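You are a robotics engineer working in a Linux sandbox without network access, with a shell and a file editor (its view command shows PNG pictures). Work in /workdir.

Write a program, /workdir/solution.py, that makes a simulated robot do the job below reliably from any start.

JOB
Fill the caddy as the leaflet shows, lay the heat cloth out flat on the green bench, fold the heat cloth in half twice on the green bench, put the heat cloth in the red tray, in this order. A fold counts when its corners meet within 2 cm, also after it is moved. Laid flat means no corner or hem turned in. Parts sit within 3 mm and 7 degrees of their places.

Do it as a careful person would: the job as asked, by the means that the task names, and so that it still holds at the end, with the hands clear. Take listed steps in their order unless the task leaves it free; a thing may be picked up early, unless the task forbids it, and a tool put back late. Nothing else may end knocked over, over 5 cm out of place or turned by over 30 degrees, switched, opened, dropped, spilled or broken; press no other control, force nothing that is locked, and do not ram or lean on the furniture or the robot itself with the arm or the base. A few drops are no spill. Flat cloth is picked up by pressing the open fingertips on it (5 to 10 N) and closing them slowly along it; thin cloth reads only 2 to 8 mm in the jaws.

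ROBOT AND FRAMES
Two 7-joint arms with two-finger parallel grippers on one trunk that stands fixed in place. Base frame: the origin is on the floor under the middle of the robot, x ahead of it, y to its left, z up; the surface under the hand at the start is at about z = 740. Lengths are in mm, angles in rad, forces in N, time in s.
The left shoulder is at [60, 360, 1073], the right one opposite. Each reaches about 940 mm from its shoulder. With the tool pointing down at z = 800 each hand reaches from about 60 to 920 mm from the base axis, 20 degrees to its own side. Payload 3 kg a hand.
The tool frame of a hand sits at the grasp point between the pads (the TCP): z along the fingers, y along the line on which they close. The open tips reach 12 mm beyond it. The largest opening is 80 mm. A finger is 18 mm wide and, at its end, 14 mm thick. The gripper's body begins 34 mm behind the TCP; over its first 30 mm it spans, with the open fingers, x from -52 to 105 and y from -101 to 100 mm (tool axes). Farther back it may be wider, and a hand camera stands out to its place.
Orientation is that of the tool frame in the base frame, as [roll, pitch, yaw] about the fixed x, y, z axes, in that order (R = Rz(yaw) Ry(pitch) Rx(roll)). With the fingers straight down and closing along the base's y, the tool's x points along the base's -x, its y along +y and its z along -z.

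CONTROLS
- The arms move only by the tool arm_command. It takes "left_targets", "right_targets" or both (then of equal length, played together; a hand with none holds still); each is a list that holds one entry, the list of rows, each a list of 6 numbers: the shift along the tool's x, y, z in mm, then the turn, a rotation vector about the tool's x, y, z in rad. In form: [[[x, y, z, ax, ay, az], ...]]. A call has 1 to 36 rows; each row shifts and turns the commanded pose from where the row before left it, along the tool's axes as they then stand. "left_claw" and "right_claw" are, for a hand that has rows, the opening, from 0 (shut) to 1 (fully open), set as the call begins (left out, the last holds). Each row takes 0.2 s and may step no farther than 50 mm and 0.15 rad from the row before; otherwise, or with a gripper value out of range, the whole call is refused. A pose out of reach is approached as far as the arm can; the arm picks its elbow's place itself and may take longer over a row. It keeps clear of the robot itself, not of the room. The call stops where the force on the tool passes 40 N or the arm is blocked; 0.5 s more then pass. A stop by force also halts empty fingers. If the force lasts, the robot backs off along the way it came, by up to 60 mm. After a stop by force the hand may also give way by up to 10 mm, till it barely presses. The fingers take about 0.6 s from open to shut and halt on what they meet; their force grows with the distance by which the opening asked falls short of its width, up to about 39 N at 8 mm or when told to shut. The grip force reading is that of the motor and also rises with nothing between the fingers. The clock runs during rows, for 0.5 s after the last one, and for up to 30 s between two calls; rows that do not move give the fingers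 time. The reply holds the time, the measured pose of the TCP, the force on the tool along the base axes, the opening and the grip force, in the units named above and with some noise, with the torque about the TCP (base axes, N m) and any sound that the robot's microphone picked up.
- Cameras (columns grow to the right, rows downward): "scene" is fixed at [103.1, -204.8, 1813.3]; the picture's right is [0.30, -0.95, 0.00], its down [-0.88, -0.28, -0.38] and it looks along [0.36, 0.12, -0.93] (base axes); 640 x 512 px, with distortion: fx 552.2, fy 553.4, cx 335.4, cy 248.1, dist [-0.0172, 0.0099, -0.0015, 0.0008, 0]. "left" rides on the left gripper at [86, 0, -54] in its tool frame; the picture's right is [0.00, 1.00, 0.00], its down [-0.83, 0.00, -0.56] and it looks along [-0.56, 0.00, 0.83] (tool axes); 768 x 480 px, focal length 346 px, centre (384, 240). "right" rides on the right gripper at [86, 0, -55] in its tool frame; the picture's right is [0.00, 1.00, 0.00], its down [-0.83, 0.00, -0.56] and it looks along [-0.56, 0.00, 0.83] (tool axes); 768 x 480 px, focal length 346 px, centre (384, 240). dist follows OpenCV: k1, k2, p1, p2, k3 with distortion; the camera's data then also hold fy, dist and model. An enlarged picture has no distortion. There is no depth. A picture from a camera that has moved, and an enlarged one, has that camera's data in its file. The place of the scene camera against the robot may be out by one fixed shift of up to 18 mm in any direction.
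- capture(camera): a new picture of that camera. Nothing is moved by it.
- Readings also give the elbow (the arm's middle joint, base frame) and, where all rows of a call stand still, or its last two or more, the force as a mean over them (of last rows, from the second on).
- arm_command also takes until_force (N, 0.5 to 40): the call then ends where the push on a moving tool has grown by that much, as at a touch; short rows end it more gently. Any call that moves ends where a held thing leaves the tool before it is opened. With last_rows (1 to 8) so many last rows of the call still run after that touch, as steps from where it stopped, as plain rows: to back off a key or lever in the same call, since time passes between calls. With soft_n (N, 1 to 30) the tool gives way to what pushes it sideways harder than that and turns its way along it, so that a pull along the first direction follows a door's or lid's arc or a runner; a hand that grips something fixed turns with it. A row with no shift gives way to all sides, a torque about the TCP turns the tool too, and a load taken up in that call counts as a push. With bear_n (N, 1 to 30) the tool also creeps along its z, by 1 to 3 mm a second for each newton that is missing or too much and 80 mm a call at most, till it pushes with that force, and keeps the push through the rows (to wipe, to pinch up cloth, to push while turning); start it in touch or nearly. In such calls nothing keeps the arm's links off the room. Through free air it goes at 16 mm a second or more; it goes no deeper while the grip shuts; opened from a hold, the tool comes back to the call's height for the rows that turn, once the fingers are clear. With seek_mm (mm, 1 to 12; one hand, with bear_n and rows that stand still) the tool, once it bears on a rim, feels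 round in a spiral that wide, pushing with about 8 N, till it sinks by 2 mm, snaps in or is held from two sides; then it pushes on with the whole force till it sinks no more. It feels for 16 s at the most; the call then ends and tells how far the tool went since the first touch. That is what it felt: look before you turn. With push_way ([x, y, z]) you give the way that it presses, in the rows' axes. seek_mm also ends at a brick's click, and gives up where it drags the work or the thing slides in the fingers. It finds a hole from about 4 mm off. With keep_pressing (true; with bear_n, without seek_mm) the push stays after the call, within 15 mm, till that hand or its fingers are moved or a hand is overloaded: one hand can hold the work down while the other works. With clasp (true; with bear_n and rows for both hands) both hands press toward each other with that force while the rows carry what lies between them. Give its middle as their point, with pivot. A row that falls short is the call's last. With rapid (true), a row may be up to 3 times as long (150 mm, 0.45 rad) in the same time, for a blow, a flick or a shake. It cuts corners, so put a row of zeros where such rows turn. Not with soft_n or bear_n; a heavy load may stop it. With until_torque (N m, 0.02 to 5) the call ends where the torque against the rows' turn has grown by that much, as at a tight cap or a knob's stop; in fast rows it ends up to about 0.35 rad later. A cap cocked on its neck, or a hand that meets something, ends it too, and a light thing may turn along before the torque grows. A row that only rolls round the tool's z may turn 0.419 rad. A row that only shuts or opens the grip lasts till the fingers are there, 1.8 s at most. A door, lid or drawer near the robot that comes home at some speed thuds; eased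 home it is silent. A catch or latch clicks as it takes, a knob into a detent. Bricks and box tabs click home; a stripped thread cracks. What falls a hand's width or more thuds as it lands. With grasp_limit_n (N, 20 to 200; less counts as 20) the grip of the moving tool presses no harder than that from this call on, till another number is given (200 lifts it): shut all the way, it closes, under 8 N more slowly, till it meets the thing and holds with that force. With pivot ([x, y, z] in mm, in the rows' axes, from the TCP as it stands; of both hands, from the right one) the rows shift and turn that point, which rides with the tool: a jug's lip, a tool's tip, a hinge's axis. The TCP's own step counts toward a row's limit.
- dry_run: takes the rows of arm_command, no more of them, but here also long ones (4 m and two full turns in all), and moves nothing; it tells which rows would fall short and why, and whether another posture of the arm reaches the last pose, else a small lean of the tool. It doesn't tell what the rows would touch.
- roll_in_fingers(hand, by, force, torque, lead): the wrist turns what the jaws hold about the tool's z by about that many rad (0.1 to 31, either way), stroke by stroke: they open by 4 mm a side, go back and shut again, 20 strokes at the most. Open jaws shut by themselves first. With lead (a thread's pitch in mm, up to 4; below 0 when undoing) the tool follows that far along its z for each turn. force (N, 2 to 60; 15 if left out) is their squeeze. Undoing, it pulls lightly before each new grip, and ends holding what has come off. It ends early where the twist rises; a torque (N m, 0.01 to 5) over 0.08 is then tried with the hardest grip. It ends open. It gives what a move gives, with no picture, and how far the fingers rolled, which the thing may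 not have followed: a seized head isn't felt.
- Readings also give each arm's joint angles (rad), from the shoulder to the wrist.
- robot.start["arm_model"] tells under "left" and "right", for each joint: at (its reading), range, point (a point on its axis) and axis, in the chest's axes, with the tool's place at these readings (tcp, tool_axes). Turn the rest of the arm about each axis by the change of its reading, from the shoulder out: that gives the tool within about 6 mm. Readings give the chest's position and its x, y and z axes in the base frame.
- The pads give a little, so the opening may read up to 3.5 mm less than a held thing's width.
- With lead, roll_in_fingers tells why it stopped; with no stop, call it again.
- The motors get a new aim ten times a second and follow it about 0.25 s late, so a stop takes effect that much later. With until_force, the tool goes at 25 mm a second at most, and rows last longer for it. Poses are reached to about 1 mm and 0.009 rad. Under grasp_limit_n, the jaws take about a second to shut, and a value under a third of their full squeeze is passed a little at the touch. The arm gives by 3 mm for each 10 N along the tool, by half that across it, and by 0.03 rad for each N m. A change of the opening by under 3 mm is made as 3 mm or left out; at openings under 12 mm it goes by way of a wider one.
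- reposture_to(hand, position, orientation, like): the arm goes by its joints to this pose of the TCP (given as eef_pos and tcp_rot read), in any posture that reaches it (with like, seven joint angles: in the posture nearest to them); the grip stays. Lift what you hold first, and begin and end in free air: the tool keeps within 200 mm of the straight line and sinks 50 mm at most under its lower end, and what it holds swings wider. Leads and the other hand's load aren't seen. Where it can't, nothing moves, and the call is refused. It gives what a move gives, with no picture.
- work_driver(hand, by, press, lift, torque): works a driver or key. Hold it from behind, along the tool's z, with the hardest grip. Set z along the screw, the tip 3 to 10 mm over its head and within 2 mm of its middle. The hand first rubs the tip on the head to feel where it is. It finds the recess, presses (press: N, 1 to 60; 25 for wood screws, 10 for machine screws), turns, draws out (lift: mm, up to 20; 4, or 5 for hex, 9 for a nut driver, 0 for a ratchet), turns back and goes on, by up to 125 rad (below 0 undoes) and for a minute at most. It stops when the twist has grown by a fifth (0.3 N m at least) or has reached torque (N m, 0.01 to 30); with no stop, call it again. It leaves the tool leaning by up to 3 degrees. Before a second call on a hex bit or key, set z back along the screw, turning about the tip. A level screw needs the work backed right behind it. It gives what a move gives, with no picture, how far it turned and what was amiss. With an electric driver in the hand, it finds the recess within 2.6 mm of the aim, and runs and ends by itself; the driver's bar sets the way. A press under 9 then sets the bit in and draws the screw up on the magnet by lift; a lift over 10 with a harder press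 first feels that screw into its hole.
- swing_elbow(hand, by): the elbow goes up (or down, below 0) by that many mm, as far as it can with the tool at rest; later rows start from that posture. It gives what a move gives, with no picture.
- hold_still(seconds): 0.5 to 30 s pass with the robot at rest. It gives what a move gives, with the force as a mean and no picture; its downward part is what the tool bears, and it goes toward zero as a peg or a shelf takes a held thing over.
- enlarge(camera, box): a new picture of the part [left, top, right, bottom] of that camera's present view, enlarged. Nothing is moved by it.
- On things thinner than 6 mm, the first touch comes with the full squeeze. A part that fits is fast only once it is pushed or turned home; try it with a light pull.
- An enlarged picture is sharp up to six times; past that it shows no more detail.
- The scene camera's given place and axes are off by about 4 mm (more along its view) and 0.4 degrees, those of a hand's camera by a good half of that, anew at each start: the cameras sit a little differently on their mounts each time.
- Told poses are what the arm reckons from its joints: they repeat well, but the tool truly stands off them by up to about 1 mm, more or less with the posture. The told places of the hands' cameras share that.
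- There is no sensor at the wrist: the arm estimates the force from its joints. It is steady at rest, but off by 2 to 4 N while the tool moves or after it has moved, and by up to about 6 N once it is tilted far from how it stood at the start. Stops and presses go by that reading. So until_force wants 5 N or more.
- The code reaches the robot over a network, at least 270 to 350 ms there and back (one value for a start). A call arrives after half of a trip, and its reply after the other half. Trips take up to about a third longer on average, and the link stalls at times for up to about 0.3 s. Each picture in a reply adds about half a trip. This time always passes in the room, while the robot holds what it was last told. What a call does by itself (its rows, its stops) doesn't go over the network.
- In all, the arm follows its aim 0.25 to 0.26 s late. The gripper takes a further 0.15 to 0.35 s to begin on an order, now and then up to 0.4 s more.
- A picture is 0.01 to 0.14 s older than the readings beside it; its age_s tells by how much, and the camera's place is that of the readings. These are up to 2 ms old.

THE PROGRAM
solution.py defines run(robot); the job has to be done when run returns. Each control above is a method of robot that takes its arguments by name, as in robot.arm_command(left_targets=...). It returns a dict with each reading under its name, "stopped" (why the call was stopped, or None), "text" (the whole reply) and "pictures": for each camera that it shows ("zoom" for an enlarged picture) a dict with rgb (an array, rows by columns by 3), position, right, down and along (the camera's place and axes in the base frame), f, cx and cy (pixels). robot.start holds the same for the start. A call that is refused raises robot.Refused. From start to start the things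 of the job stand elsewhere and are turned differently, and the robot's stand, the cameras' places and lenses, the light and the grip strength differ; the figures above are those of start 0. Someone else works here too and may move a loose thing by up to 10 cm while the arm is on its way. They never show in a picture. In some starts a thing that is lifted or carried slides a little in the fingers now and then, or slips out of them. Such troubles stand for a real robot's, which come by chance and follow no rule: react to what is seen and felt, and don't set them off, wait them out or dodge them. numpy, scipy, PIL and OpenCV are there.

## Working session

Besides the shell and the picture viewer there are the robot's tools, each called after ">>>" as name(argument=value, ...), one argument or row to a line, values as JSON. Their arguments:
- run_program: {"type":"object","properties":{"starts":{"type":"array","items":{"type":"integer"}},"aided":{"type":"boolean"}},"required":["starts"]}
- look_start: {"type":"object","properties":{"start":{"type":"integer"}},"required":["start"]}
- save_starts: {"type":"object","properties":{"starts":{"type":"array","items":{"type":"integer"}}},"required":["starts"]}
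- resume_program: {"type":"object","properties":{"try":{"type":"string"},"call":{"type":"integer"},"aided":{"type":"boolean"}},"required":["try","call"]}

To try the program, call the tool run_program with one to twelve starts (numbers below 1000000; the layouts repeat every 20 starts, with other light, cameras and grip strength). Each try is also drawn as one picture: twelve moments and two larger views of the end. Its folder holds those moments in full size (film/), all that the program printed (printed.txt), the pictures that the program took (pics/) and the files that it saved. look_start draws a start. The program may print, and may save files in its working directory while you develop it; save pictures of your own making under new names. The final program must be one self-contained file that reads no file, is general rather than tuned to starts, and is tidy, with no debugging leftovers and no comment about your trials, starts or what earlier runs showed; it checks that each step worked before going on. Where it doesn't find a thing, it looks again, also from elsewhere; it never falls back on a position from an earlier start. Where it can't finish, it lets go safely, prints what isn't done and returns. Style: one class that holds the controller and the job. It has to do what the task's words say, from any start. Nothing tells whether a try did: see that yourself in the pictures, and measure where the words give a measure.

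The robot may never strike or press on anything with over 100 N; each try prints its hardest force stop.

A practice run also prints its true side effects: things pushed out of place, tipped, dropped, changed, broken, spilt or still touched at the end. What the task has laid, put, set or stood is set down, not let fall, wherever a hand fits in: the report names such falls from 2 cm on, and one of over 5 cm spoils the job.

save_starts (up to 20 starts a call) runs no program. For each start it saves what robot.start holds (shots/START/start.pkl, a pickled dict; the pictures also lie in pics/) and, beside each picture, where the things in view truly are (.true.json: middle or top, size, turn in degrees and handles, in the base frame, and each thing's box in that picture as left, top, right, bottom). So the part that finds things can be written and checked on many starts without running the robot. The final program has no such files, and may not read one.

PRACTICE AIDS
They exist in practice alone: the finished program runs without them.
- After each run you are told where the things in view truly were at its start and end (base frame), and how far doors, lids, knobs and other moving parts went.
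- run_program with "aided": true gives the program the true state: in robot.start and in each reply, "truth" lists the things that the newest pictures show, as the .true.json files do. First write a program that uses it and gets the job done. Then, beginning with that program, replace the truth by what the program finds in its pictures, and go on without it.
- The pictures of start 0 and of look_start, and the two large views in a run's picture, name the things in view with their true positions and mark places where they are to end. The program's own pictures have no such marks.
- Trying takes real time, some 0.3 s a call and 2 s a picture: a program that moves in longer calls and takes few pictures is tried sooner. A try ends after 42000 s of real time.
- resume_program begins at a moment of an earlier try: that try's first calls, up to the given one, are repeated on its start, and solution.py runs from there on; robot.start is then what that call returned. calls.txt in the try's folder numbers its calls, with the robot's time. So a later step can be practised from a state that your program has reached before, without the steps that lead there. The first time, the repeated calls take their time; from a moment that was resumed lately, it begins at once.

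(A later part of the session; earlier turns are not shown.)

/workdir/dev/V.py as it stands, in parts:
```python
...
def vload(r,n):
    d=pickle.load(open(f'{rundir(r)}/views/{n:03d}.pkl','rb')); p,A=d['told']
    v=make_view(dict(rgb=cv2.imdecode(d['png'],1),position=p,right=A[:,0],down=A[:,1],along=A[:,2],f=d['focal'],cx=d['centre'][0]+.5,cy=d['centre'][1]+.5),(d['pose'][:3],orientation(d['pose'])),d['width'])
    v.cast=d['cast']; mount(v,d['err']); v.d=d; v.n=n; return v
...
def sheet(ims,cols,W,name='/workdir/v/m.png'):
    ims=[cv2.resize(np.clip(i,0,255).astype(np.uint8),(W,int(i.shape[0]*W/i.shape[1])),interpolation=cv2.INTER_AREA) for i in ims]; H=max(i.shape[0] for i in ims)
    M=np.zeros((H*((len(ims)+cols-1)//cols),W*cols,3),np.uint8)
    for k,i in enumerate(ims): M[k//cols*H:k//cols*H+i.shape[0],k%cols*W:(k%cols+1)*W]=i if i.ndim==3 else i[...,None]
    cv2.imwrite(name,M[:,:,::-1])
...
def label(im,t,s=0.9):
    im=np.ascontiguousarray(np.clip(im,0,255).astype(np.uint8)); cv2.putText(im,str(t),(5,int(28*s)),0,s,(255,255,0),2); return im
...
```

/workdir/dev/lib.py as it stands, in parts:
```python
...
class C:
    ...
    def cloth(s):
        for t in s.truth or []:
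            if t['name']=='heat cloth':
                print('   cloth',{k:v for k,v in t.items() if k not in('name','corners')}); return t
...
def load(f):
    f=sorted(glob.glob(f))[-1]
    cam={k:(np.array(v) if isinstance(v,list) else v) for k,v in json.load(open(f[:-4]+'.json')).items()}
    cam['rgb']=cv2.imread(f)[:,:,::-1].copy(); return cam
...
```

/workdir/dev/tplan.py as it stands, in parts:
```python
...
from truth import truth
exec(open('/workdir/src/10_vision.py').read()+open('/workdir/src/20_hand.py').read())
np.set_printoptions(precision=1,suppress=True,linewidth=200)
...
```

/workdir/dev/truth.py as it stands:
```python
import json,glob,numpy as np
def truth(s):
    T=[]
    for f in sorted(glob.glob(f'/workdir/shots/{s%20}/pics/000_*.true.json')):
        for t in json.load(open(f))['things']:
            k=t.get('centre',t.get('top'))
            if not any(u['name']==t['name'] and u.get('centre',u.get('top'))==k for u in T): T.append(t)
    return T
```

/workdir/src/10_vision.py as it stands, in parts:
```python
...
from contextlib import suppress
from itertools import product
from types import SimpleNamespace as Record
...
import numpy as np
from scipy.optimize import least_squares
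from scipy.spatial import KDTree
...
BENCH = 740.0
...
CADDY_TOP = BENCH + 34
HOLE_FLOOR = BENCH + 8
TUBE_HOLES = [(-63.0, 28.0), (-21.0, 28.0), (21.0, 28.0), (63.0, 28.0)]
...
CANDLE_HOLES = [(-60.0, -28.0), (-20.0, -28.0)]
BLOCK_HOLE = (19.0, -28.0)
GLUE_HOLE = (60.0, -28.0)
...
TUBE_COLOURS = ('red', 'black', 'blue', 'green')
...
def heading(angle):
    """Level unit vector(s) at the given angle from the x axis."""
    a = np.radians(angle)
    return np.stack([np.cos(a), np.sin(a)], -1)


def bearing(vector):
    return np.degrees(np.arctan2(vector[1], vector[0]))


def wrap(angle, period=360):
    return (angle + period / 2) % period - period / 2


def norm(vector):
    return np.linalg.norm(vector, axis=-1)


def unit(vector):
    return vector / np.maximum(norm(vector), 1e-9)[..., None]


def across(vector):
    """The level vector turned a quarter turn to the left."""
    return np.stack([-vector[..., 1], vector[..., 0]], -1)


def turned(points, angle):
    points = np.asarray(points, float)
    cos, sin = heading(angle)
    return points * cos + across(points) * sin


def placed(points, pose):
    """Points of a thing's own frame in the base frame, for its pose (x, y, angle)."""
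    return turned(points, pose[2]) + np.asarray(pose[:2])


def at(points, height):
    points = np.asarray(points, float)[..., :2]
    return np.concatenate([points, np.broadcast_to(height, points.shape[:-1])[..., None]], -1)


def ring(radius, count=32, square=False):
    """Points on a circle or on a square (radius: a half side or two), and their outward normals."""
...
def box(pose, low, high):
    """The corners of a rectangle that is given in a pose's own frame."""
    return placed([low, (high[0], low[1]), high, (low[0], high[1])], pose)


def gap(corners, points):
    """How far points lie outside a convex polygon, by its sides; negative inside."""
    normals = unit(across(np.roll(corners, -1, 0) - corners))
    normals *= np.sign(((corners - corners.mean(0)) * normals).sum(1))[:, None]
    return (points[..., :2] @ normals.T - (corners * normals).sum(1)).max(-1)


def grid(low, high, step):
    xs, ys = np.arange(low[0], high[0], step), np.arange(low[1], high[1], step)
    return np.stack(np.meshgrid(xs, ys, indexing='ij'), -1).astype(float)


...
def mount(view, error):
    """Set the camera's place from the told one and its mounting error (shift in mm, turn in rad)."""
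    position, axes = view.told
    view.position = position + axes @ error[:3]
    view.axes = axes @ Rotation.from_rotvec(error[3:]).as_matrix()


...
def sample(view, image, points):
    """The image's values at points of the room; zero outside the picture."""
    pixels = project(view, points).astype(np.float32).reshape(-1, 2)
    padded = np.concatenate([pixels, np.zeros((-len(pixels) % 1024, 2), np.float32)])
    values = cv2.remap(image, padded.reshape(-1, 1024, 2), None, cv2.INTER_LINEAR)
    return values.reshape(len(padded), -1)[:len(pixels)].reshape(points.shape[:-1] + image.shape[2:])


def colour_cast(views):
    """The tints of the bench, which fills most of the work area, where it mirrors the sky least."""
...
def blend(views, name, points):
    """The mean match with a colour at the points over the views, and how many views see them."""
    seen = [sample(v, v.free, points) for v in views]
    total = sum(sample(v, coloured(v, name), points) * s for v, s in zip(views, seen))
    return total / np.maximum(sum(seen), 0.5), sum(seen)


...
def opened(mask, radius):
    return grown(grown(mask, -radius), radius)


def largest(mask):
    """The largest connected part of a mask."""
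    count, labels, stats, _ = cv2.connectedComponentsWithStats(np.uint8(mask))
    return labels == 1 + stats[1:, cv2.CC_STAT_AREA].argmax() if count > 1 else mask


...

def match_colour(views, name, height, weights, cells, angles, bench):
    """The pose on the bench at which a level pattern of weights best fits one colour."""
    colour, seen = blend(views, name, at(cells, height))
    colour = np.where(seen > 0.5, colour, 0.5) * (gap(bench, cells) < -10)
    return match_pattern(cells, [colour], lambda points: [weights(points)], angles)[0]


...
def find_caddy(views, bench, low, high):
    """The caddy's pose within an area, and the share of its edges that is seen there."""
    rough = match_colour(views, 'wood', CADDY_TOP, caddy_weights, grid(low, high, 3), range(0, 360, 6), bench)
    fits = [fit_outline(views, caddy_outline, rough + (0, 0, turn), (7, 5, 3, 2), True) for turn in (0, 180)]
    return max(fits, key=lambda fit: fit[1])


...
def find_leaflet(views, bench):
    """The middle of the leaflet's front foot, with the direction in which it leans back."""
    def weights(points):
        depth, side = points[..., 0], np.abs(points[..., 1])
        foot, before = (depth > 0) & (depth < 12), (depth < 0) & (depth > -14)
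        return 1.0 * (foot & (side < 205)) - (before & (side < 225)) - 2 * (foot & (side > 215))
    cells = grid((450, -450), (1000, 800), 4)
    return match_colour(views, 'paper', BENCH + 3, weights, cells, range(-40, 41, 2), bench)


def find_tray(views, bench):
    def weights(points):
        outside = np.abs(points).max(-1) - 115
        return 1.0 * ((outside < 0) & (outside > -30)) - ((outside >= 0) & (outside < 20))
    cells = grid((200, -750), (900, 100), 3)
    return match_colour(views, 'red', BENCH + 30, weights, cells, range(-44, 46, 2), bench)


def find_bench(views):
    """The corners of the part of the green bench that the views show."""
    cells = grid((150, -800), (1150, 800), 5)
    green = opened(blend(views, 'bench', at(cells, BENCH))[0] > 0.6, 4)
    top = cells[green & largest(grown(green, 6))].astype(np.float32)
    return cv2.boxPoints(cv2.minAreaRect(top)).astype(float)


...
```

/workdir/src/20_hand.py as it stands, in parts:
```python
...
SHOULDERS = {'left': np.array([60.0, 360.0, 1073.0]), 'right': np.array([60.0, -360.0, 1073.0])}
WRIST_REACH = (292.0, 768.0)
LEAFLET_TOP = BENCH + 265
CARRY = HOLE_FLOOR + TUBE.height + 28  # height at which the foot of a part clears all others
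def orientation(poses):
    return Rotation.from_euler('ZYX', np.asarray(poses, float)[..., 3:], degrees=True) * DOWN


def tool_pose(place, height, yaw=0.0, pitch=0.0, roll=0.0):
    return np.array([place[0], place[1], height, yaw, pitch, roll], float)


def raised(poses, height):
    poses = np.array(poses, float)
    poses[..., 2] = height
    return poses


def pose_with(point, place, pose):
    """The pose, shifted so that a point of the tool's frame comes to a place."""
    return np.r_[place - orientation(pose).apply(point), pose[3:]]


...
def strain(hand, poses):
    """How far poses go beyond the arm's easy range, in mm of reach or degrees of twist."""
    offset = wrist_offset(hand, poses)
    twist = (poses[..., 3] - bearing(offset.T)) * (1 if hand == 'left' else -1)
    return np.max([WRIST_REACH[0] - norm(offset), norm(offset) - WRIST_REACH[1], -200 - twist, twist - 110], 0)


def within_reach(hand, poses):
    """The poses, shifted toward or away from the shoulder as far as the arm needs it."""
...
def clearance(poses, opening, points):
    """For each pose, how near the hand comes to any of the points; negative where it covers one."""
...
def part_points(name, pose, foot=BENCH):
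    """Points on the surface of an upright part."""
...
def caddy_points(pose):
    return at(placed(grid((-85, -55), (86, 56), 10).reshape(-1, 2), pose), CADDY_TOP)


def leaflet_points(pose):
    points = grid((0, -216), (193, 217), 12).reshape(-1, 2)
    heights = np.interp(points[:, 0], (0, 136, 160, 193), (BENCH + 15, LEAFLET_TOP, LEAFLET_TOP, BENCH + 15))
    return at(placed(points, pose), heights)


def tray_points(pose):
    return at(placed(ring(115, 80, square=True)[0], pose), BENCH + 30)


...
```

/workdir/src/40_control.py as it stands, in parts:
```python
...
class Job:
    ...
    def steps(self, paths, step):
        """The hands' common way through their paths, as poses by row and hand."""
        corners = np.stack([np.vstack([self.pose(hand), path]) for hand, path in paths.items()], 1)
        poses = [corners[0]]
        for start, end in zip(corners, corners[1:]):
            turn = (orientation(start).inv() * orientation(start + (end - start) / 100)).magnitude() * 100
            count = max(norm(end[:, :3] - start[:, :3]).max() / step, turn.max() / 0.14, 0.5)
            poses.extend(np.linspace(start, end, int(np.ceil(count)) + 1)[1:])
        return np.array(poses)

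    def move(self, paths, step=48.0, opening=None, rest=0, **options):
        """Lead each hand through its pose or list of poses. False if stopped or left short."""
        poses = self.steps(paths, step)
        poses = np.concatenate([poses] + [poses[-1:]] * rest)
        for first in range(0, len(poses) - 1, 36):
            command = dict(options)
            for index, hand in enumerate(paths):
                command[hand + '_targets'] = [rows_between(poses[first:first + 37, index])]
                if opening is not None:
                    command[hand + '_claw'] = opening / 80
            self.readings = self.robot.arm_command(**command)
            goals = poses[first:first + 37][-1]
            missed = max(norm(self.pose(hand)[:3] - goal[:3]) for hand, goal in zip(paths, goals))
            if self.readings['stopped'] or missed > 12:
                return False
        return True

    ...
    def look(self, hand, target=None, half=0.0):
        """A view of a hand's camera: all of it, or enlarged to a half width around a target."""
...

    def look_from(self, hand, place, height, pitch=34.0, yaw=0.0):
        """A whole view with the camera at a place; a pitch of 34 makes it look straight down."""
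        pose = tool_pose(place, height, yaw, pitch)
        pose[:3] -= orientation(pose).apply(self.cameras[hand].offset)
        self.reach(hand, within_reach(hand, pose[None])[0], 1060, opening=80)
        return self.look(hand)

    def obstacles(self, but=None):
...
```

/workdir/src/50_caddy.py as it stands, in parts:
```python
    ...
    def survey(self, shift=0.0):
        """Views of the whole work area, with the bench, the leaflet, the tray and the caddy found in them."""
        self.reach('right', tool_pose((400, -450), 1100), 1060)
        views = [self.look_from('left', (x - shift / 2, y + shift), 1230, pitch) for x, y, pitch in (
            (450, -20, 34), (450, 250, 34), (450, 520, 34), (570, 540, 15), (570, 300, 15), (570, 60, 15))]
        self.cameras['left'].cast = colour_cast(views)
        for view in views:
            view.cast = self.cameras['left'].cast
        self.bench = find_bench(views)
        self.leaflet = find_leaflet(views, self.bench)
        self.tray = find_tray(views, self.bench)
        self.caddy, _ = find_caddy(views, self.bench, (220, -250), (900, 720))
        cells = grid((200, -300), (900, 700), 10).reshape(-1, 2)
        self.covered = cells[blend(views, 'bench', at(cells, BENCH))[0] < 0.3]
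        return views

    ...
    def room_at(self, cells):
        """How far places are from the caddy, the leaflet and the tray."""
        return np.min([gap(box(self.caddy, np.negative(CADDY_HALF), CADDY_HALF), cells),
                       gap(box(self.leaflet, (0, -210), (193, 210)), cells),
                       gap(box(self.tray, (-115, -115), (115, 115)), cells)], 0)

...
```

>>> run_program(
  starts=[10,16,17],
  aided=true,
)

```text
start 10: the program ran to its end; ended at 67 s after 39 calls; force stops 0; side effects: none; picture: runs/034_start10/film.png
truly, at the start (base frame, mm): wooden caddy middle [469.0, 394.0, 757.0], turned 88.0 degrees; green stringer tube middle [564.0, 405.0, 797.0], turned -91.0 degrees; red stringer tube middle [566.0, 348.0, 797.0], turned -87.0 degrees; blue stringer tube middle [515.0, 185.0, 797.0], turned -56.0 degrees; black stringer tube middle [507.0, 238.0, 797.0], turned -64.0 degrees; short candle middle [290.0, 386.0, 779.0], turned -112.0 degrees; short candle middle [366.0, 433.0, 779.0], turned -116.0 degrees; candle block middle [412.0, 204.0, 765.0], turned -146.0 degrees; glue bottle middle [269.0, 276.0, 784.0], turned 101.0 degrees; heat cloth middle [508.0, -64.0, 759.0], its own corners [[496.0, -2.0, 741.0], [446.0, -122.0, 747.0], [509.0, -206.0, 741.0], [565.0, 8.0, 741.0]], 30% lying open; green bench top [570.0, -7.0, 740.0], turned 90.0 degrees; kit tray top [440.0, -385.0, 744.0], turned -90.0 degrees; leaflet middle [708.0, 362.0, 873.0], turned -87.0 degrees; red tray middle [440.0, -385.0, 755.0], turned -90.0 degrees
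truly, at the end (base frame, mm): wooden caddy middle [469.0, 394.0, 757.0], turned 88.0 degrees; blue stringer tube middle [515.0, 185.0, 797.0], turned -56.0 degrees; black stringer tube middle [507.0, 238.0, 797.0], turned -64.0 degrees; short candle middle [290.0, 386.0, 779.0], turned -112.0 degrees; candle block middle [412.0, 204.0, 765.0], turned -146.0 degrees; glue bottle middle [269.0, 276.0, 784.0], turned 101.0 degrees; heat cloth middle [508.0, -64.0, 759.0], its own corners [[496.0, -2.0, 741.0], [446.0, -122.0, 747.0], [509.0, -206.0, 741.0], [565.0, 8.0, 741.0]], 30% lying open; green bench top [570.0, -7.0, 740.0], turned 90.0 degrees; kit tray top [440.0, -385.0, 744.0], turned -90.0 degrees; red tray middle [440.0, -385.0, 755.0], turned -90.0 degrees

start 16: the program ran to its end; ended at 64 s after 39 calls; force stops 0; side effects: none; picture: runs/034_start16/film.png
truly, at the start (base frame, mm): wooden caddy middle [520.0, 327.0, 757.0], turned -82.0 degrees; green stringer tube middle [617.0, 415.0, 797.0], turned -101.0 degrees; red stringer tube middle [622.0, 293.0, 797.0], turned -71.0 degrees; blue stringer tube middle [617.0, 201.0, 797.0], turned -62.0 degrees; black stringer tube middle [615.0, 124.0, 797.0], turned -69.0 degrees; short candle middle [412.0, 465.0, 779.0], turned -113.0 degrees; short candle middle [356.0, 261.0, 779.0], turned -127.0 degrees; candle block middle [559.0, 172.0, 765.0], turned -37.0 degrees; glue bottle middle [445.0, 543.0, 784.0], turned 109.0 degrees; heat cloth middle [537.0, -25.0, 759.0], its own corners [[526.0, 71.0, 747.0], [455.0, -52.0, 741.0], [498.0, -168.0, 741.0], [672.0, 14.0, 741.0]], 30% lying open; green bench top [670.0, -7.0, 740.0], turned 90.0 degrees; kit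 tray top [540.0, -385.0, 744.0], turned -90.0 degrees; leaflet middle [829.0, 302.0, 873.0], turned -99.0 degrees
truly, at the end (base frame, mm): wooden caddy middle [520.0, 327.0, 757.0], turned -82.0 degrees; green stringer tube middle [617.0, 415.0, 797.0], turned -101.0 degrees; red stringer tube middle [622.0, 293.0, 797.0], turned -71.0 degrees; blue stringer tube middle [617.0, 201.0, 797.0], turned -62.0 degrees; black stringer tube middle [615.0, 124.0, 797.0], turned -69.0 degrees; short candle middle [412.0, 465.0, 779.0], turned -113.0 degrees; short candle middle [356.0, 261.0, 779.0], turned -127.0 degrees; candle block middle [559.0, 172.0, 765.0], turned -37.0 degrees; glue bottle middle [445.0, 543.0, 784.0], turned 109.0 degrees; heat cloth middle [537.0, -25.0, 759.0], its own corners [[526.0, 71.0, 747.0], [455.0, -52.0, 741.0], [498.0, -168.0, 741.0], [672.0, 14.0, 741.0]], 30% lying open; green bench top [670.0, -7.0, 740.0], turned 90.0 degrees; kit tray top [540.0, -385.0, 744.0], turned -90.0 degrees; leaflet middle [829.0, 302.0, 873.0], turned -99.0 degrees; red tray middle [540.0, -385.0, 755.0], turned -90.0 degrees

start 17: the program ran to its end; ended at 65 s after 39 calls; force stops 0; side effects: none; picture: runs/034_start17/film.png
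truly, at the start (base frame, mm): wooden caddy middle [512.0, 123.0, 757.0], turned 175.0 degrees; green stringer tube middle [654.0, 380.0, 797.0], turned -55.0 degrees; red stringer tube middle [596.0, 215.0, 797.0], turned -72.0 degrees; blue stringer tube middle [625.0, 321.0, 797.0], turned -81.0 degrees; black stringer tube middle [775.0, 93.0, 797.0], turned -86.0 degrees; short candle middle [499.0, 435.0, 779.0], turned -122.0 degrees; short candle middle [500.0, 377.0, 779.0], turned -97.0 degrees; candle block middle [413.0, 454.0, 765.0], turned -136.0 degrees; glue bottle middle [628.0, 451.0, 784.0], turned 21.0 degrees; heat cloth middle [622.0, -56.0, 759.0], its own corners [[585.0, 23.0, 746.0], [533.0, -115.0, 741.0], [651.0, -112.0, 769.0], [701.0, -35.0, 741.0]], 32% lying open; green bench top [670.0, -7.0, 740.0], turned 90.0 degrees; kit tray top [540.0, -385.0, 744.0], turned -90.0 degrees; leaflet middle [835.0, 365.0, 873.0], turned -97.0 degrees; red tray middle [540.0, -385.0, 755.0], turned -90.0 degrees
truly, at the end (base frame, mm): wooden caddy middle [512.0, 123.0, 757.0], turned 175.0 degrees; green stringer tube middle [654.0, 380.0, 797.0], turned -55.0 degrees; red stringer tube middle [596.0, 215.0, 797.0], turned -72.0 degrees; blue stringer tube middle [625.0, 321.0, 797.0], turned -81.0 degrees; black stringer tube middle [775.0, 93.0, 797.0], turned -86.0 degrees; short candle middle [499.0, 435.0, 779.0], turned -122.0 degrees; short candle middle [500.0, 377.0, 779.0], turned -97.0 degrees; candle block middle [413.0, 454.0, 765.0], turned -136.0 degrees; glue bottle middle [628.0, 451.0, 784.0], turned 21.0 degrees; heat cloth middle [622.0, -56.0, 759.0], its own corners [[585.0, 23.0, 746.0], [533.0, -115.0, 741.0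], [651.0, -112.0, 769.0], [701.0, -35.0, 741.0]], 32% lying open; green bench top [670.0, -7.0, 740.0], turned 90.0 degrees; kit tray top [540.0, -385.0, 744.0], turned -90.0 degrees; red tray middle [540.0, -385.0, 755.0], turned -90.0 degrees; leaflet middle [835.0, 365.0, 873.0], turned -97.0 degrees
```

```bash
cd /workdir && cat > src/30_cloth_vision.py <<'EOF'


# ---------------------------------------------------------------- seeing the cloth

CLOTH = 330.0
CLOTH_TOP = BENCH + 1.5


def height_map(views, cells):
    """The height of the surface over each cell, from where the grain of the views agrees best."""
    def smooth(image, width):
        return cv2.GaussianBlur(image, (0, 0), width)

    grains = []
    for view in views:
        grey = np.log(view.rgb.mean(-1) + 10)
        grain = smooth(grey, 0.8) - smooth(grey, 3.0)
        grains.append(np.dstack([grain / np.sqrt(smooth(grain ** 2, 3.0) + 1e-5), view.free]))
    levels = np.r_[np.arange(-3, 15, 1.0), np.arange(15, 70, 2.0)]
    agreement = []
    for level in levels:
        seen = [sample(view, grain, at(cells, BENCH + level)) for view, grain in zip(views, grains)]
        pairs = [(one[..., 1] * other[..., 1], one[..., 0] * other[..., 0]) for one, other in combinations(seen, 2)]
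        agreement.append(smooth(sum(free * match for free, match in pairs), 3.0)
                         / np.maximum(smooth(sum(free for free, _ in pairs), 3.0), 0.5))
    return np.float32(levels[np.argmax(agreement, 0)]), np.max(agreement, 0)
EOF
sed -i 's/from itertools import product/from itertools import combinations, product/' src/10_vision.py
cat > /tmp/a.py <<'EOF'
exec(open('/workdir/dev/V.py').read().split("if __name__")[0])
ims=[]
for s in (10,16,17):
    r=f'034_start{s}'; t=[t for t in vload(r,12).d['truth'] if t['name']=='heat cloth'][0]; c=np.array(t['centre'][:2]); G=grid(c-170,c+170,1.25)
    for ns in ((12,14,16),(18,20)):
        V=[vload(r,n) for n in ns]; t0=time.time(); H,A=height_map(V,G); print(time.time()-t0,np.percentile(A,[10,50,90]))
        if ns[0]==12: ims.append(sample(V[0],V[0].rgb,at(G,741.5))[::-1,::-1])
        im=cv2.applyColorMap(np.uint8(np.clip(np.sqrt(np.maximum(H+2,0)/60)*255,0,255)),cv2.COLORMAP_TURBO)[:,:,::-1]; ims.append(im[::-1,::-1])
        if ns[0]==12: ims.append(np.uint8(np.clip(A,0,1)*255)[::-1,::-1])
sheet(ims,4,380)
EOF
python /tmp/a.py
```

```text
0.3676908016204834 [0.07 0.16 0.62]
0.2401120662689209 [0.   0.19 0.59]
0.3664991855621338 [0.12 0.31 0.64]
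0.23104453086853027 [0.02 0.23 0.6 ]
0.3526577949523926 [0.09 0.31 0.69]
0.23000717163085938 [0.   0.22 0.61]
```

View /workdir/v/m.png

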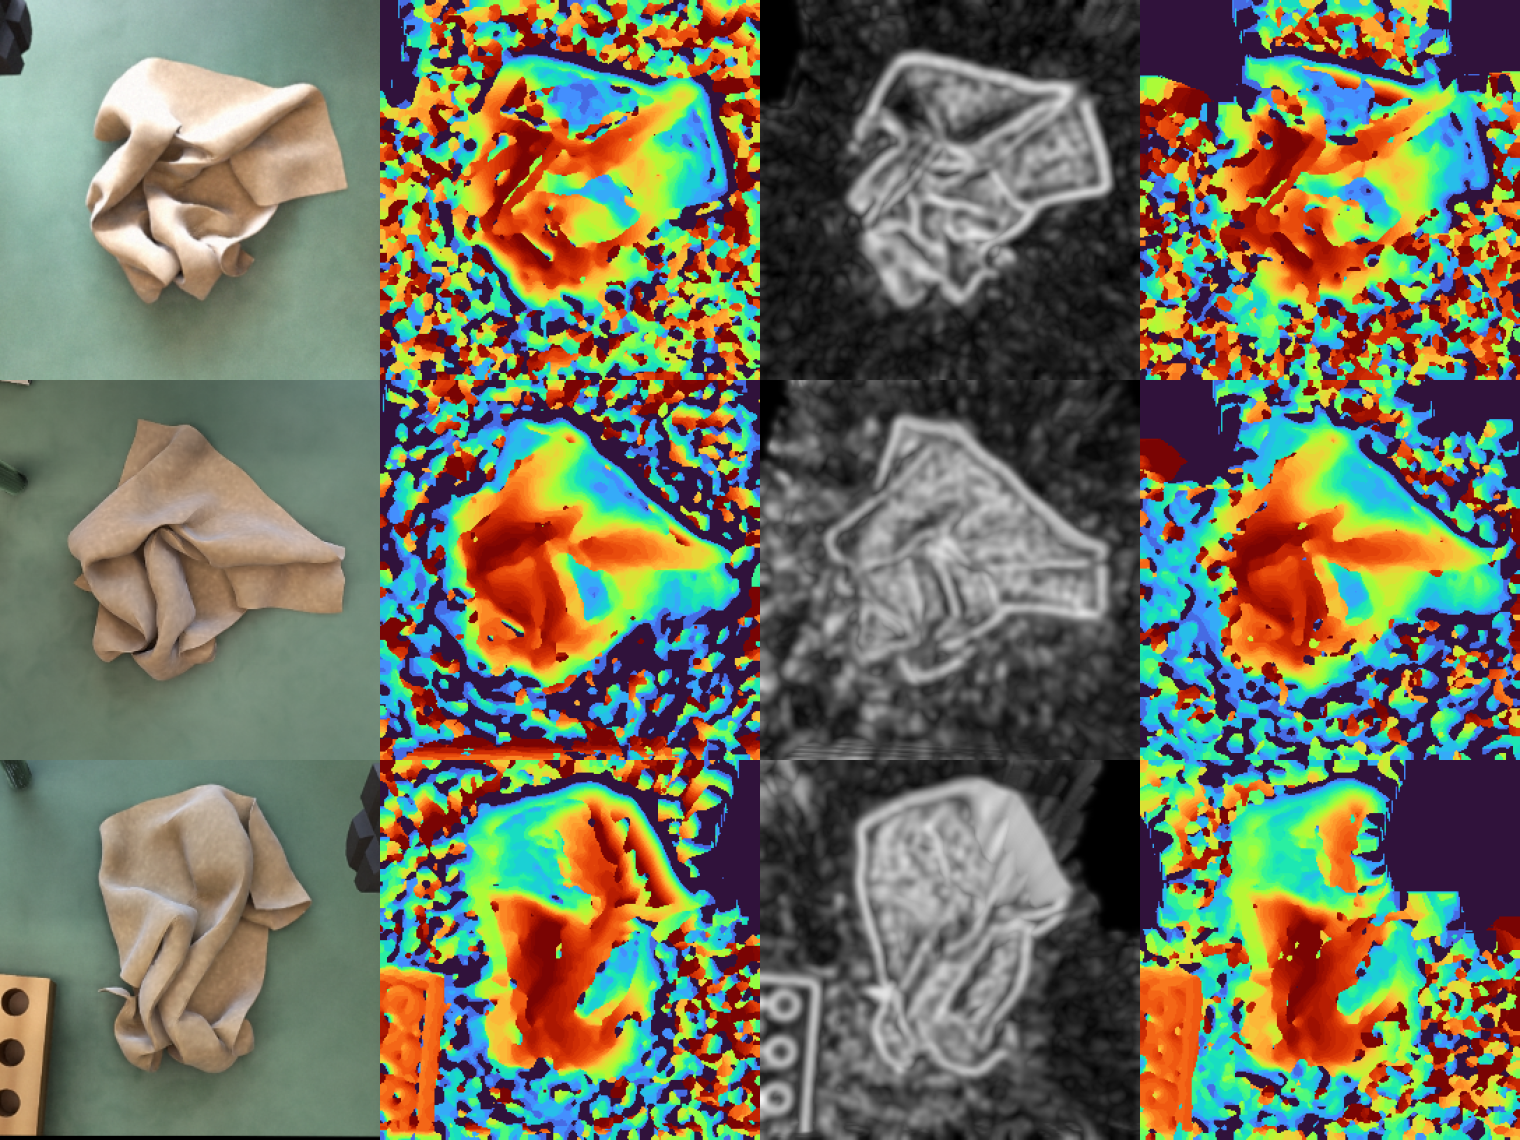

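```bash
cd /workdir && cat > /tmp/a.py <<'EOF'
exec(open('/workdir/dev/V.py').read().split("if __name__")[0])
from truth import truth
def one(s):
    r=os.path.basename(sorted(glob.glob(f'/workdir/runs/03[13]_start{s}'))[-1]); S=[vload(r,n) for n in range(1,7)]; K=vload(r,11).d; cast=colour_cast(S)
    for v in S: v.cast=cast; mount(v,K['err'])
    B=find_bench(S); b=[t for t in truth(s) if t['name']=='green bench'][0]['top']
    return dict(bench=B,leaflet=find_leaflet(S,B),tray=np.array([b[0]-130,b[1]-378,0.]),traym=find_tray(S,B),caddy=K['known']['caddy'])
from multiprocessing import Pool
L=Pool(2).map(one,range(20)); pickle.dump(L,open('/workdir/dev/layouts.pkl','wb'))
for s,l in enumerate(L): print(s,l['bench'][:,0].min().round(),l['leaflet'],l['tray'][:2],(l['traym']-l['tray']),l['caddy'].round())
EOF
python /tmp/a.py
```

```text
0 225.0 [678.  66.  10.] [ 440. -485.] [ 3. 20.  2.] [436. 249.  26.]
1 320.0 [770. 214.   0.] [ 540. -435.] [-1. 21.  0.] [621. 442. 170.]
2 370.0 [778. 430.  -8.] [ 590. -335.] [-3.  2.  0.] [595. 367.  86.]
3 220.0 [614. 422.   0.] [ 440. -335.] [ 0. -1.  0.] [456. 295. 253.]
4 320.0 [750. 230.  -2.] [ 540. -435.] [-1. 21.  0.] [451. 183.  86.]
5 320.0 [734. 198.   2.] [ 540. -385.] [-1.  4.  0.] [530. 167.  81.]
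6 275.0 [714. 302.  -8.] [ 490. -385.] [1. 1. 0.] [447. 227. 276.]
7 220.0 [678. 282.   6.] [ 440. -435.] [ 0. 21.  0.] [425. 161. 296.]
8 320.0 [766. 398.   4.] [ 540. -285.] [-1.  3.  0.] [493. 327. 271.]
9 370.0 [814. 370.   2.] [ 590. -335.] [ 0. -1.  0.] [581. 440. 126.]
10 220.0 [614. 358.   2.] [ 440. -385.] [0. 1. 0.] [470. 394.  87.]
11 270.0 [690. 370.   8.] [ 490. -335.] [1. 2. 0.] [476. 292. 237.]
12 270.0 [654. 262.   0.] [ 490. -335.] [1. 2. 0.] [473. 296. 350.]
13 220.0 [662. 222.  -4.] [ 440. -435.] [ 0. 18.  0.] [436. 156. 296.]
14 320.0 [754. 318. -10.] [ 540. -385.] [-1.  1.  0.] [509. 473.  88.]
15 220.0 [678. 346.  -2.] [ 440. -335.] [0. 2. 0.] [397. 235. 195.]
16 320.0 [730. 318.  -8.] [ 540. -385.] [ 2. 13.  0.] [518. 329. 278.]
17 320.0 [738. 374.  -8.] [ 540. -385.] [-1.  4.  0.] [512. 125. 175.]
18 270.0 [710. 286.   0.] [ 490. -335.] [-2.  2.  0.] [497. 247. 299.]
19 370.0 [830. 226.   0.] [ 590. -385.] [-3.  1.  0.] [578. 424.  76.]
```

```bash
cd /workdir && python - <<'EOF'
p='src/10_vision.py'; s=open(p).read()
s=s.replace('''def match_colour(views, name, height, weights, cells, angles, bench):
    """The pose on the bench at which a level pattern of weights best fits one colour."""
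    colour, seen = blend(views, name, at(cells, height))
    colour = np.where(seen > 0.5, colour, 0.5) * (gap(bench, cells) < -10)
''','''def match_colour(views, name, heights, weights, cells, angles, bench):
    """The pose on the bench at which a level pattern of weights best fits a colour seen at all heights."""
    blends = [blend(views, name, at(cells, height)) for height in heights]
    colour = np.min([np.where(seen > 0.5, match, 0.5) for match, seen in blends], 0) * (gap(bench, cells) < -10)
''')
s=s.replace("match_colour(views, 'wood', CADDY_TOP,","match_colour(views, 'wood', [CADDY_TOP],").replace("'paper', BENCH + 3,","'paper', [BENCH + 3],").replace("'red', BENCH + 30,","'red', [BENCH + 2, BENCH + 30],")
s=s.replace("from scipy.optimize","from scipy.ndimage import binary_fill_holes, map_coordinates, minimum_filter1d\nfrom scipy.optimize")
open(p,'w').write(s)

p='src/40_control.py'; s=open(p).read()
s=s.replace('''        corners = np.stack([np.vstack([self.pose(hand), path]) for hand, path in paths.items()], 1)
''','''        ways = [np.vstack([self.pose(hand), path]) for hand, path in paths.items()]
        corners = np.stack([np.pad(way, ((max(map(len, ways)) - len(way), 0), (0, 0)), 'edge') for way in ways], 1)
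''')
s=s.replace('''        """The hands' common way through their paths, as poses by row and hand."""''','''        """The hands' common way through their paths, as poses by row and hand. All end together."""''')
s=s.replace('''                if opening is not None:
                    command[hand + '_claw'] = opening / 80''','''                if opening is not None:
                    command[hand + '_claw'] = (opening[hand] if isinstance(opening, dict) else opening) / 80''')
s=s.replace('''    def look_from(self, hand, place, height, pitch=34.0, yaw=0.0):
        """A whole view with the camera at a place; a pitch of 34 makes it look straight down."""
        pose = tool_pose(place, height, yaw, pitch)
        pose[:3] -= orientation(pose).apply(self.cameras[hand].offset)
        self.reach(hand, within_reach(hand, pose[None])[0], 1060, opening=80)
        return self.look(hand)
''','''    def look_from(self, place, height, pitch=34.0, yaw=0.0, target=None, half=0.0):
        """A view with the left camera at a place; a pitch of 34 makes it look straight down."""
        pose = pose_with(self.cameras['left'].offset, at(place, height), tool_pose(place, 0, yaw, pitch))
        self.reach('left', within_reach('left', pose[None])[0], min(pose[2], 1060), opening=80)
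        return self.look('left', target, half)

    def park_right(self):
        if norm(self.pose('right')[:3] - PARKED[:3]) > 20:
            self.reach('right', PARKED, 1000, opening=80)
''')
open(p,'w').write(s)

p='src/20_hand.py'; s=open(p).read()
s=s.replace("LEAFLET_TOP =","PARKED = np.array([400.0, -480.0, 1080.0, 20.0, 0.0, 0.0])  # the right hand, out of the way\nLEAFLET_TOP =",1)
open(p,'w').write(s)

p='src/50_caddy.py'; s=open(p).read()
s=s.replace("self.reach('right', tool_pose((400, -450), 1100), 1060)","self.park_right()").replace("self.look_from('left', ","self.look_from(")
s=s.replace('''            self.look_from(self.caddy[:2] + shift, 1200)
            views = [self.look('left', at(self.caddy, CADDY_TOP + 50), 110)]''','''            views = [self.look_from(self.caddy[:2] + shift, 1200, target=at(self.caddy, CADDY_TOP + 50), half=110)]''')
s=s.replace('''        self.look_from(rough, 1100, yaw=bearing(rough[:2] - SHOULDERS['left'][:2]))
        view = self.look('left', at(rough, BENCH), 110)''','''        yaw = bearing(rough[:2] - SHOULDERS['left'][:2])
        view = self.look_from(rough, 1100, yaw=yaw, target=at(rough, BENCH), half=110)''')
open(p,'w').write(s)
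EOF
cat >> src/30_cloth_vision.py <<'EOF'


def outline_of(mask, cells, spacing=2.0):
    """The border of a mask as evenly spaced points, counterclockwise."""
    border = max(cv2.findContours(np.uint8(mask), cv2.RETR_EXTERNAL, cv2.CHAIN_APPROX_NONE)[0], key=len)[:, 0]
    points = cells[border[:, 1], border[:, 0]]
    points = sum(np.roll(points, shift, 0) * weight for shift, weight in ((-1, 0.25), (0, 0.5), (1, 0.25)))
    if cv2.contourArea(np.float32(points), oriented=True) < 0:
        points = points[::-1]
    lengths = np.r_[0, np.cumsum(norm(np.diff(points, axis=0)))]
    return np.column_stack([np.interp(np.arange(0, lengths[-1], spacing), lengths, axis) for axis in points.T])


def find_cloth(views, cells, allowed):
    """The cloth as the views show it: its mask, heights, outline and share of its full area. Or None."""
    step = cells[1, 0, 0] - cells[0, 0, 0]
    colour, _ = blend(views, 'cloth', at(cells, CLOTH_TOP))
    mask = largest(opened(binary_fill_holes((colour > 0.6) & allowed), 2 / step))
    if mask.sum() * step ** 2 < 0.05 * CLOTH ** 2:
        return None
    heights = cv2.medianBlur(height_map(views, cells)[0], 5)
    return Record(cells=cells, mask=mask, heights=heights, outline=outline_of(mask, cells),
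                  centre=cells[mask].mean(0), share=mask.sum() * step ** 2 / CLOTH ** 2)


def value_at(cloth, values, points):
    """The values of a map of the cloth's cells at points."""
    indices = (points - cloth.cells[0, 0]) / (cloth.cells[1, 0, 0] - cloth.cells[0, 0, 0])
    return map_coordinates(np.float32(values), np.moveaxis(indices, -1, 0), order=1)


def height_near(cloth, place, radius, percentile=70):
    near = cloth.mask & (norm(cloth.cells - place) < radius)
    return float(np.percentile(cloth.heights[near], percentile)) if near.any() else 0.0


def meeting(first, second):
    """Where two lines meet, each given by a point and a direction."""
    normal = across(second[1])
    slope = first[1] @ normal
    return first[0] + first[1] * ((second[0] - first[0]) @ normal) / (slope if abs(slope) > 1e-6 else 1e-6)


def find_tips(cloth):
    """The tips of the cloth's outline, each with its two hems and how much it looks like a true corner."""
    outline = cloth.outline
    back, ahead = (np.roll(outline, shift, 0) - outline for shift in (11, -11))
    angles = (bearing(back.T) - bearing(ahead.T)) % 360
    tips = []
    for index in np.flatnonzero((angles == minimum_filter1d(angles, 21, mode='wrap')) & (angles < 150)):
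        arms = [outline[(index + way * np.arange(4, 19)) % len(outline)] for way in (1, -1)]
        lines = [(arm.mean(0), unit(arm[-5:].mean(0) - arm[:5].mean(0))) for arm in arms]
        bend = max(np.ptp((arm - point) @ across(way)) for arm, (point, way) in zip(arms, lines))
        blunt = norm(meeting(*lines) - outline[index])
        inward = heading(bearing(ahead[index]) + angles[index] / 2)
        height = height_near(cloth, outline[index] + inward * 14, 14)
        likeness = (np.interp(angles[index], (30, 75, 103, 125, 150), (0.7, 1, 1, 0.4, 0.2))
                    * np.interp(height, (4, 10, 25), (1, 0.6, 0.35)) * np.interp(bend, (2, 8), (1, 0.6))
                    * np.interp(blunt, (3, 9), (1, 0.6)))
        tips.append(Record(place=meeting(*lines) if blunt < 4 else outline[index], hems=[way for _, way in lines],
                           inward=inward, angle=angles[index], height=height, bend=bend, blunt=blunt,
                           likeness=likeness))
    return tips


def fit_quadrangle(outline):
    """The four-sided shape that an outline follows: its corners, counterclockwise, and how far the
    outline falls short of each corner and of each side."""
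    corners = cv2.boxPoints(cv2.minAreaRect(np.float32(outline))).astype(float)
    if cv2.contourArea(np.float32(corners), oriented=True) < 0:
        corners = corners[::-1]
    for reach in (25, 8, 4):
        lines, dents = [], []
        for start, end in zip(corners, np.roll(corners, -1, 0)):
            way, length = unit(end - start), norm(end - start)
            along, inside = (outline - start) @ way, (outline - start) @ across(way)
            side = (along > 20) & (along < length - 20) & (inside < 70)
            near = side & (np.abs(inside) < reach)
            slope, offset = np.polyfit(along[near], inside[near], 1) if near.sum() > 20 else (0, 0)
            lines.append((start + across(way) * offset, unit(way + across(way) * slope)))
            dents.append(inside[side].max(initial=0))
        corners = np.array([meeting(lines[index - 1], lines[index]) for index in range(4)])
    return corners, np.array([norm(outline - corner).min() for corner in corners]), np.array(dents)
EOF
cat > src/35_cloth_plans.py <<'EOF'


# ---------------------------------------------------------------- planning for the cloth
# A pinch has a place, an opening, and the direction along which it raises a ridge of cloth.

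FINGERTIP = np.array([0.0, 0.0, 12.0])
OUTWARD = {'left': -90.0, 'right': 90.0}  # yaws at which the hands face each other, cameras outward
HANG = 1120.0   # height from which the cloth hangs free
INSET = 15.0    # how far from a side of the cloth the fingers take it


def tip_pinch(cloth, tip, toward):
    """The pinch for a tip of the outline. A flat or blunt one is taken by its hem, others from both sides."""
    side = 1 if tip.hems[0] @ unit(toward - tip.place) > tip.hems[1] @ unit(toward - tip.place) else -1
    hem = tip.hems[side < 0]
    inward = across(hem) * side
    flat = max(tip.height, height_near(cloth, tip.place + hem * INSET + inward * 41, 9)) < 6
    if flat and 70 < tip.angle < 115 and tip.bend < 4:
        return Record(place=tip.place + hem * INSET + inward * 16, along=bearing(hem), opening=36, roll=2.0 * side)
    if tip.angle > 118:
        along = across(tip.inward) * np.sign(across(tip.inward) @ (toward - tip.place))
        return Record(place=tip.place + tip.inward * 18, along=bearing(along), opening=44,
                      roll=3.0 * np.sign(across(along) @ tip.inward))
    middle = tip.place + tip.inward * np.interp(tip.angle, (45, 118), (26, 16))
    offsets = np.arange(-34.0, 35)
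    covered = offsets[value_at(cloth, cloth.mask, middle + across(tip.inward) * offsets[:, None]) > 0.5]
    low, high = covered.min(initial=0), covered.max(initial=0)
    return Record(place=middle + across(tip.inward) * (low + high) / 2, along=bearing(tip.inward),
                  opening=np.clip(high - low + 18, 36, 76), roll=0.0)


def hand_points(pose):
    """Points on the bulky parts of a hand."""
    body = [(x, y, -z) for x in (-27, 27) for y in range(-100, 101, 25) for z in (35, 100)]
    rest = [(x, 0, -z) for x in (-52, 106) for z in (48, 100)] + [(*point, -180) for point in ring(58, 12)[0]]
    return pose[:3] + orientation(pose).apply(body + rest)


def bench_pose(hand, place, yaw, roll, opening, points):
    """The most upright pose with the fingertips on the bench that is in reach and clear, and its cost."""
    best = (None, np.inf)
    for pitch in (0, -8, 8, -16, 16, -24, 24, 32):
        tips = at(place, BENCH + 9 * abs(np.sin(np.radians(pitch))))
        pose = pose_with(FINGERTIP, tips, tool_pose(place, 0, yaw, pitch, roll))
        if 0.25 * abs(pitch) < best[1] and strain(hand, np.array([pose, raised(pose, 900)])).max() < 0:
            room = clearance(pose, opening, points)[0]
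            cost = 0.25 * abs(pitch) + 0.7 * max(15 - room, 0)
            if room > 3 and cost < best[1]:
                best = (pose, cost)
    return best


def air_pose(hand, place, height, yaw):
    """A pose in the air, leaning no more than the arm's reach needs."""
    leans = sorted(product(range(-40, 41, 10), repeat=2), key=lambda lean: np.hypot(*lean))
    poses = np.array([tool_pose(place, height, yaw, *lean) for lean in leans])
    return poses[np.maximum(strain(hand, poses), 0).argmin()]


def pinch_plans(pinches, points):
    """Ways to make one or two pinches, best first: the pose of each hand, its pinch, and a cost."""
    plans = []
    for hands in (['left', 'right'], ['right', 'left']):
        held = dict(zip(hands, pinches))
        options = []
        for hand, pinch in held.items():
            other = held.get('right' if hand == 'left' else 'left')
            line = bearing(other.place - pinch.place) if other else pinch.along
            natural = OUTWARD[hand] + wrap(line - OUTWARD[hand]) + wrap(pinch.along - line)
            options.append([])
            for turn in (0, -180, 180):
                roll = pinch.roll * (-1 if turn else 1)
                pose, cost = bench_pose(hand, pinch.place, natural + turn, roll, pinch.opening, points)
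                if pose is not None:
                    cost += 0.08 * abs(turn) * bool(other) + 4 * (wrap(line - OUTWARD[hand]) / 90) ** 2
                    options[-1].append((pose, cost))
        for choice in product(*options):
            poses = [pose for pose, _ in choice]
            if len(poses) == 1 or clearance(poses[0], 80, hand_points(poses[1]))[0] > 20:
                plans.append(Record(poses=dict(zip(hands, poses)), pinches=held, cost=sum(c for _, c in choice)))
    return sorted(plans, key=lambda plan: plan.cost)


def tip_pairs(cloth, tips):
    """Pairs of tips, those first that are likeliest to be the two ends of one hem."""
    def worth(pair):
        first, second = pair
        span = second.place - first.place
        one_sided = abs(np.sign((cloth.cells[cloth.mask] - first.place) @ across(span)).mean())
        return (first.likeness + second.likeness + 0.5 * one_sided
                + np.interp(norm(span), (140, 290, 340, 360), (0, 0.6, 0.6, -0.4)))

    return sorted((pair for pair in combinations(tips, 2) if norm(pair[0].place - pair[1].place) > 140),
                  key=worth, reverse=True)


def lay_places(width, depth, room_at, points):
    """Poses at which a rectangle has most room while both hands reach all its corners, best first.

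    Its depth lies along the pose's x axis. The left hand works on its +y side.
    """
    centres = grid((330, -330), (800, 200), 10).reshape(-1, 2)
    rim = ring(np.array([depth, width]) / 2, 40, square=True)[0] * 1.02
    spots = {hand: [(x * (depth / 2 - INSET), y * (width / 2 - INSET)) for x in (-1, 1)]
             for hand, y in (('left', 1), ('right', -1))}
    found = []
    for angle in range(-90, 91, 6):
        cost = 0.12 * abs(angle) - np.minimum(room_at(centres[:, None] + turned(rim, angle)).min(1), 40)
        for hand, corners in spots.items():
            level = norm(centres[:, None] + turned(corners, angle) - SHOULDERS[hand][:2])
            cost += 0.15 * np.maximum(level.max(1) - 680, 0) + 0.15 * np.maximum(330 - level.min(1), 0)
        found += [(cost[index], np.append(centres[index], angle)) for index in np.argsort(cost)[:12]]
    rated = []
    for cost, pose in sorted(found, key=lambda each: each[0])[:120]:
        cost += sum(bench_pose(hand, place, OUTWARD[hand] + pose[2], 0, 40, points)[1]
                    for hand, corners in spots.items() for place in placed(corners, pose))
        rated.append((cost, pose))
    return [pose for cost, pose in sorted(rated, key=lambda each: each[0]) if cost < np.inf]
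EOF
cat > /tmp/a.py <<'EOF'
exec(open('/workdir/dev/V.py').read().split("if __name__")[0])
L=pickle.load(open('/workdir/dev/layouts.pkl','rb'))
ims=[]
for s,l in enumerate(L):
    B=[box(l['caddy'],(-85,-55),(85,55)),box(l['leaflet'],(0,-210),(193,210)),box(l['tray'],(-115,-115),(115,115))]
    room=lambda c: np.min([gap(b,c) for b in B]+[-gap(l['bench'],c)],0)
    hp=lambda h: np.append(placed(h,l['caddy']),l['caddy'][2])
    pts=np.vstack([caddy_points(l['caddy']),leaflet_points(l['leaflet']),tray_points(l['tray'])]+[part_points(n,hp(h),HOLE_FLOOR) for n,h in zip(TUBE_COLOURS+('candle','candle','block','glue'),TUBE_HOLES+CANDLE_HOLES+[BLOCK_HOLE,GLUE_HOLE])])
    im=np.full((360,480,3),255,np.uint8); px=lambda P: np.int32(np.c_[(600-P[:,1])*.4,(1000-P[:,0])*.4])
    for b in B+[l['bench']]: cv2.polylines(im,[px(b)],True,(0,0,0),1)
    out=[]
    for (w,d),col in (((330,330),(255,0,0)),((460,240),(0,0,255))):
        t0=time.time(); P=lay_places(w,d,room,pts)
        if P:
            q=box(P[0],(-d/2,-w/2),(d/2,w/2)); cv2.polylines(im,[px(q)],True,col,2); m=room(np.concatenate([np.linspace(a,b,30) for a,b in zip(q,np.roll(q,1,0))])).min()
            pit=[int(bench_pose(h,placed((x*(d/2-15),y*(w/2-15)),P[0]),OUTWARD[h]+P[0][2],0,40,pts)[0][4]) for h,y in (('left',1),('right',-1)) for x in (-1,1)]
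            out.append(f"{P[0]} m{m:.0f} {pit} n{len(P)} {time.time()-t0:.1f}s")
        else: out.append('NONE')
    print(s,*out); ims.append(label(im,s))
sheet(ims,5,360)
EOF
python /tmp/a.py
```

```text
0 [ 470. -120.   18.] m37 [0, 0, 0, 0] n55 1.4s [520. -80.  18.] m34 [0, 16, 0, 0] n81 1.9s
1 [530. -60.   0.] m45 [0, 0, 0, 0] n92 1.2s [560.  30.   0.] m90 [0, 0, 0, 0] n90 1.4s
2 [580. -10.   0.] m45 [0, 0, 0, 0] n42 1.5s [550.  30.   0.] m18 [0, 0, 0, 0] n35 1.8s
3 [470. -10.   0.] m36 [0, 8, 0, 0] n96 1.6s [500. -50.  90.] m50 [0, 0, 0, 8] n46 1.6s
4 [ 540. -100.   12.] m24 [0, 0, 0, 0] n61 1.6s [480. 180.   0.] m28 [0, 0, 0, 0] n61 1.5s
5 [520. 130. -90.] m33 [16, 16, 0, 0] n38 1.9s [520. 150.   0.] m38 [0, 0, 0, 0] n58 1.6s
6 [480. -70.   0.] m35 [0, 32, 0, 0] n63 1.6s [460. 190.   0.] m40 [0, 0, 0, 0] n74 1.4s
7 [450. 150. -84.] m44 [8, 0, 0, 0] n62 1.5s [430. 160.  -6.] m22 [-8, 0, 0, 0] n68 1.4s
8 [520.  40.   0.] m35 [0, 0, 0, 0] n95 1.3s [ 540. -200.    0.] m5 [0, 0, -16, -16] n12 1.8s
9 [580. -10.   0.] m45 [0, 8, 0, 0] n58 1.2s [580.  60.   0.] m37 [0, 0, 0, 0] n63 1.6s
10 [470. -20. -24.] m32 [0, 0, 0, 0] n101 1.2s [520.   0.  42.] m30 [0, 8, 0, 0] n75 1.7s
11 [480. -10.   0.] m26 [0, 8, 0, 0] n95 1.5s [470. 190.  -6.] m22 [-8, -8, 0, 0] n62 1.8s
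12 [ 490. -330.    6.] m32 [0, -8, 0, 0] n62 1.5s [480. 190.   6.] m19 [-16, 0, 0, 0] n13 2.2s
13 [430. 140. -90.] m39 [8, 16, 0, 0] n44 1.8s [430. 110.  -6.] m24 [-8, 0, 0, 0] n76 1.4s
14 [520. -70.   0.] m29 [0, 16, 0, 0] n63 1.3s [500.  30.   0.] m60 [0, 0, 0, 0] n89 1.3s
15 [450. 170. -78.] m30 [0, 0, -8, 0] n73 1.7s [410. 190. -12.] m3 [0, 0, 0, 0] n7 1.5s
16 [520. -70.   0.] m17 [0, 16, 0, 0] n52 1.4s [500. -20.   0.] m20 [0, 8, 0, 0] n31 1.5s
17 [510. 110. -90.] m25 [16, 0, 0, 0] n61 1.8s [510. 180.   0.] m27 [0, 0, 0, 0] n85 1.3s
18 [ 490. -330.    6.] m32 [0, -8, 0, 0] n59 1.6s [510. 180.   6.] m23 [0, 0, 0, 0] n78 1.7s
19 [580.   0.   0.] m45 [0, 0, 0, 0] n60 1.2s [540.  20.   0.] m50 [0, 0, 0, 0] n76 1.5s
```

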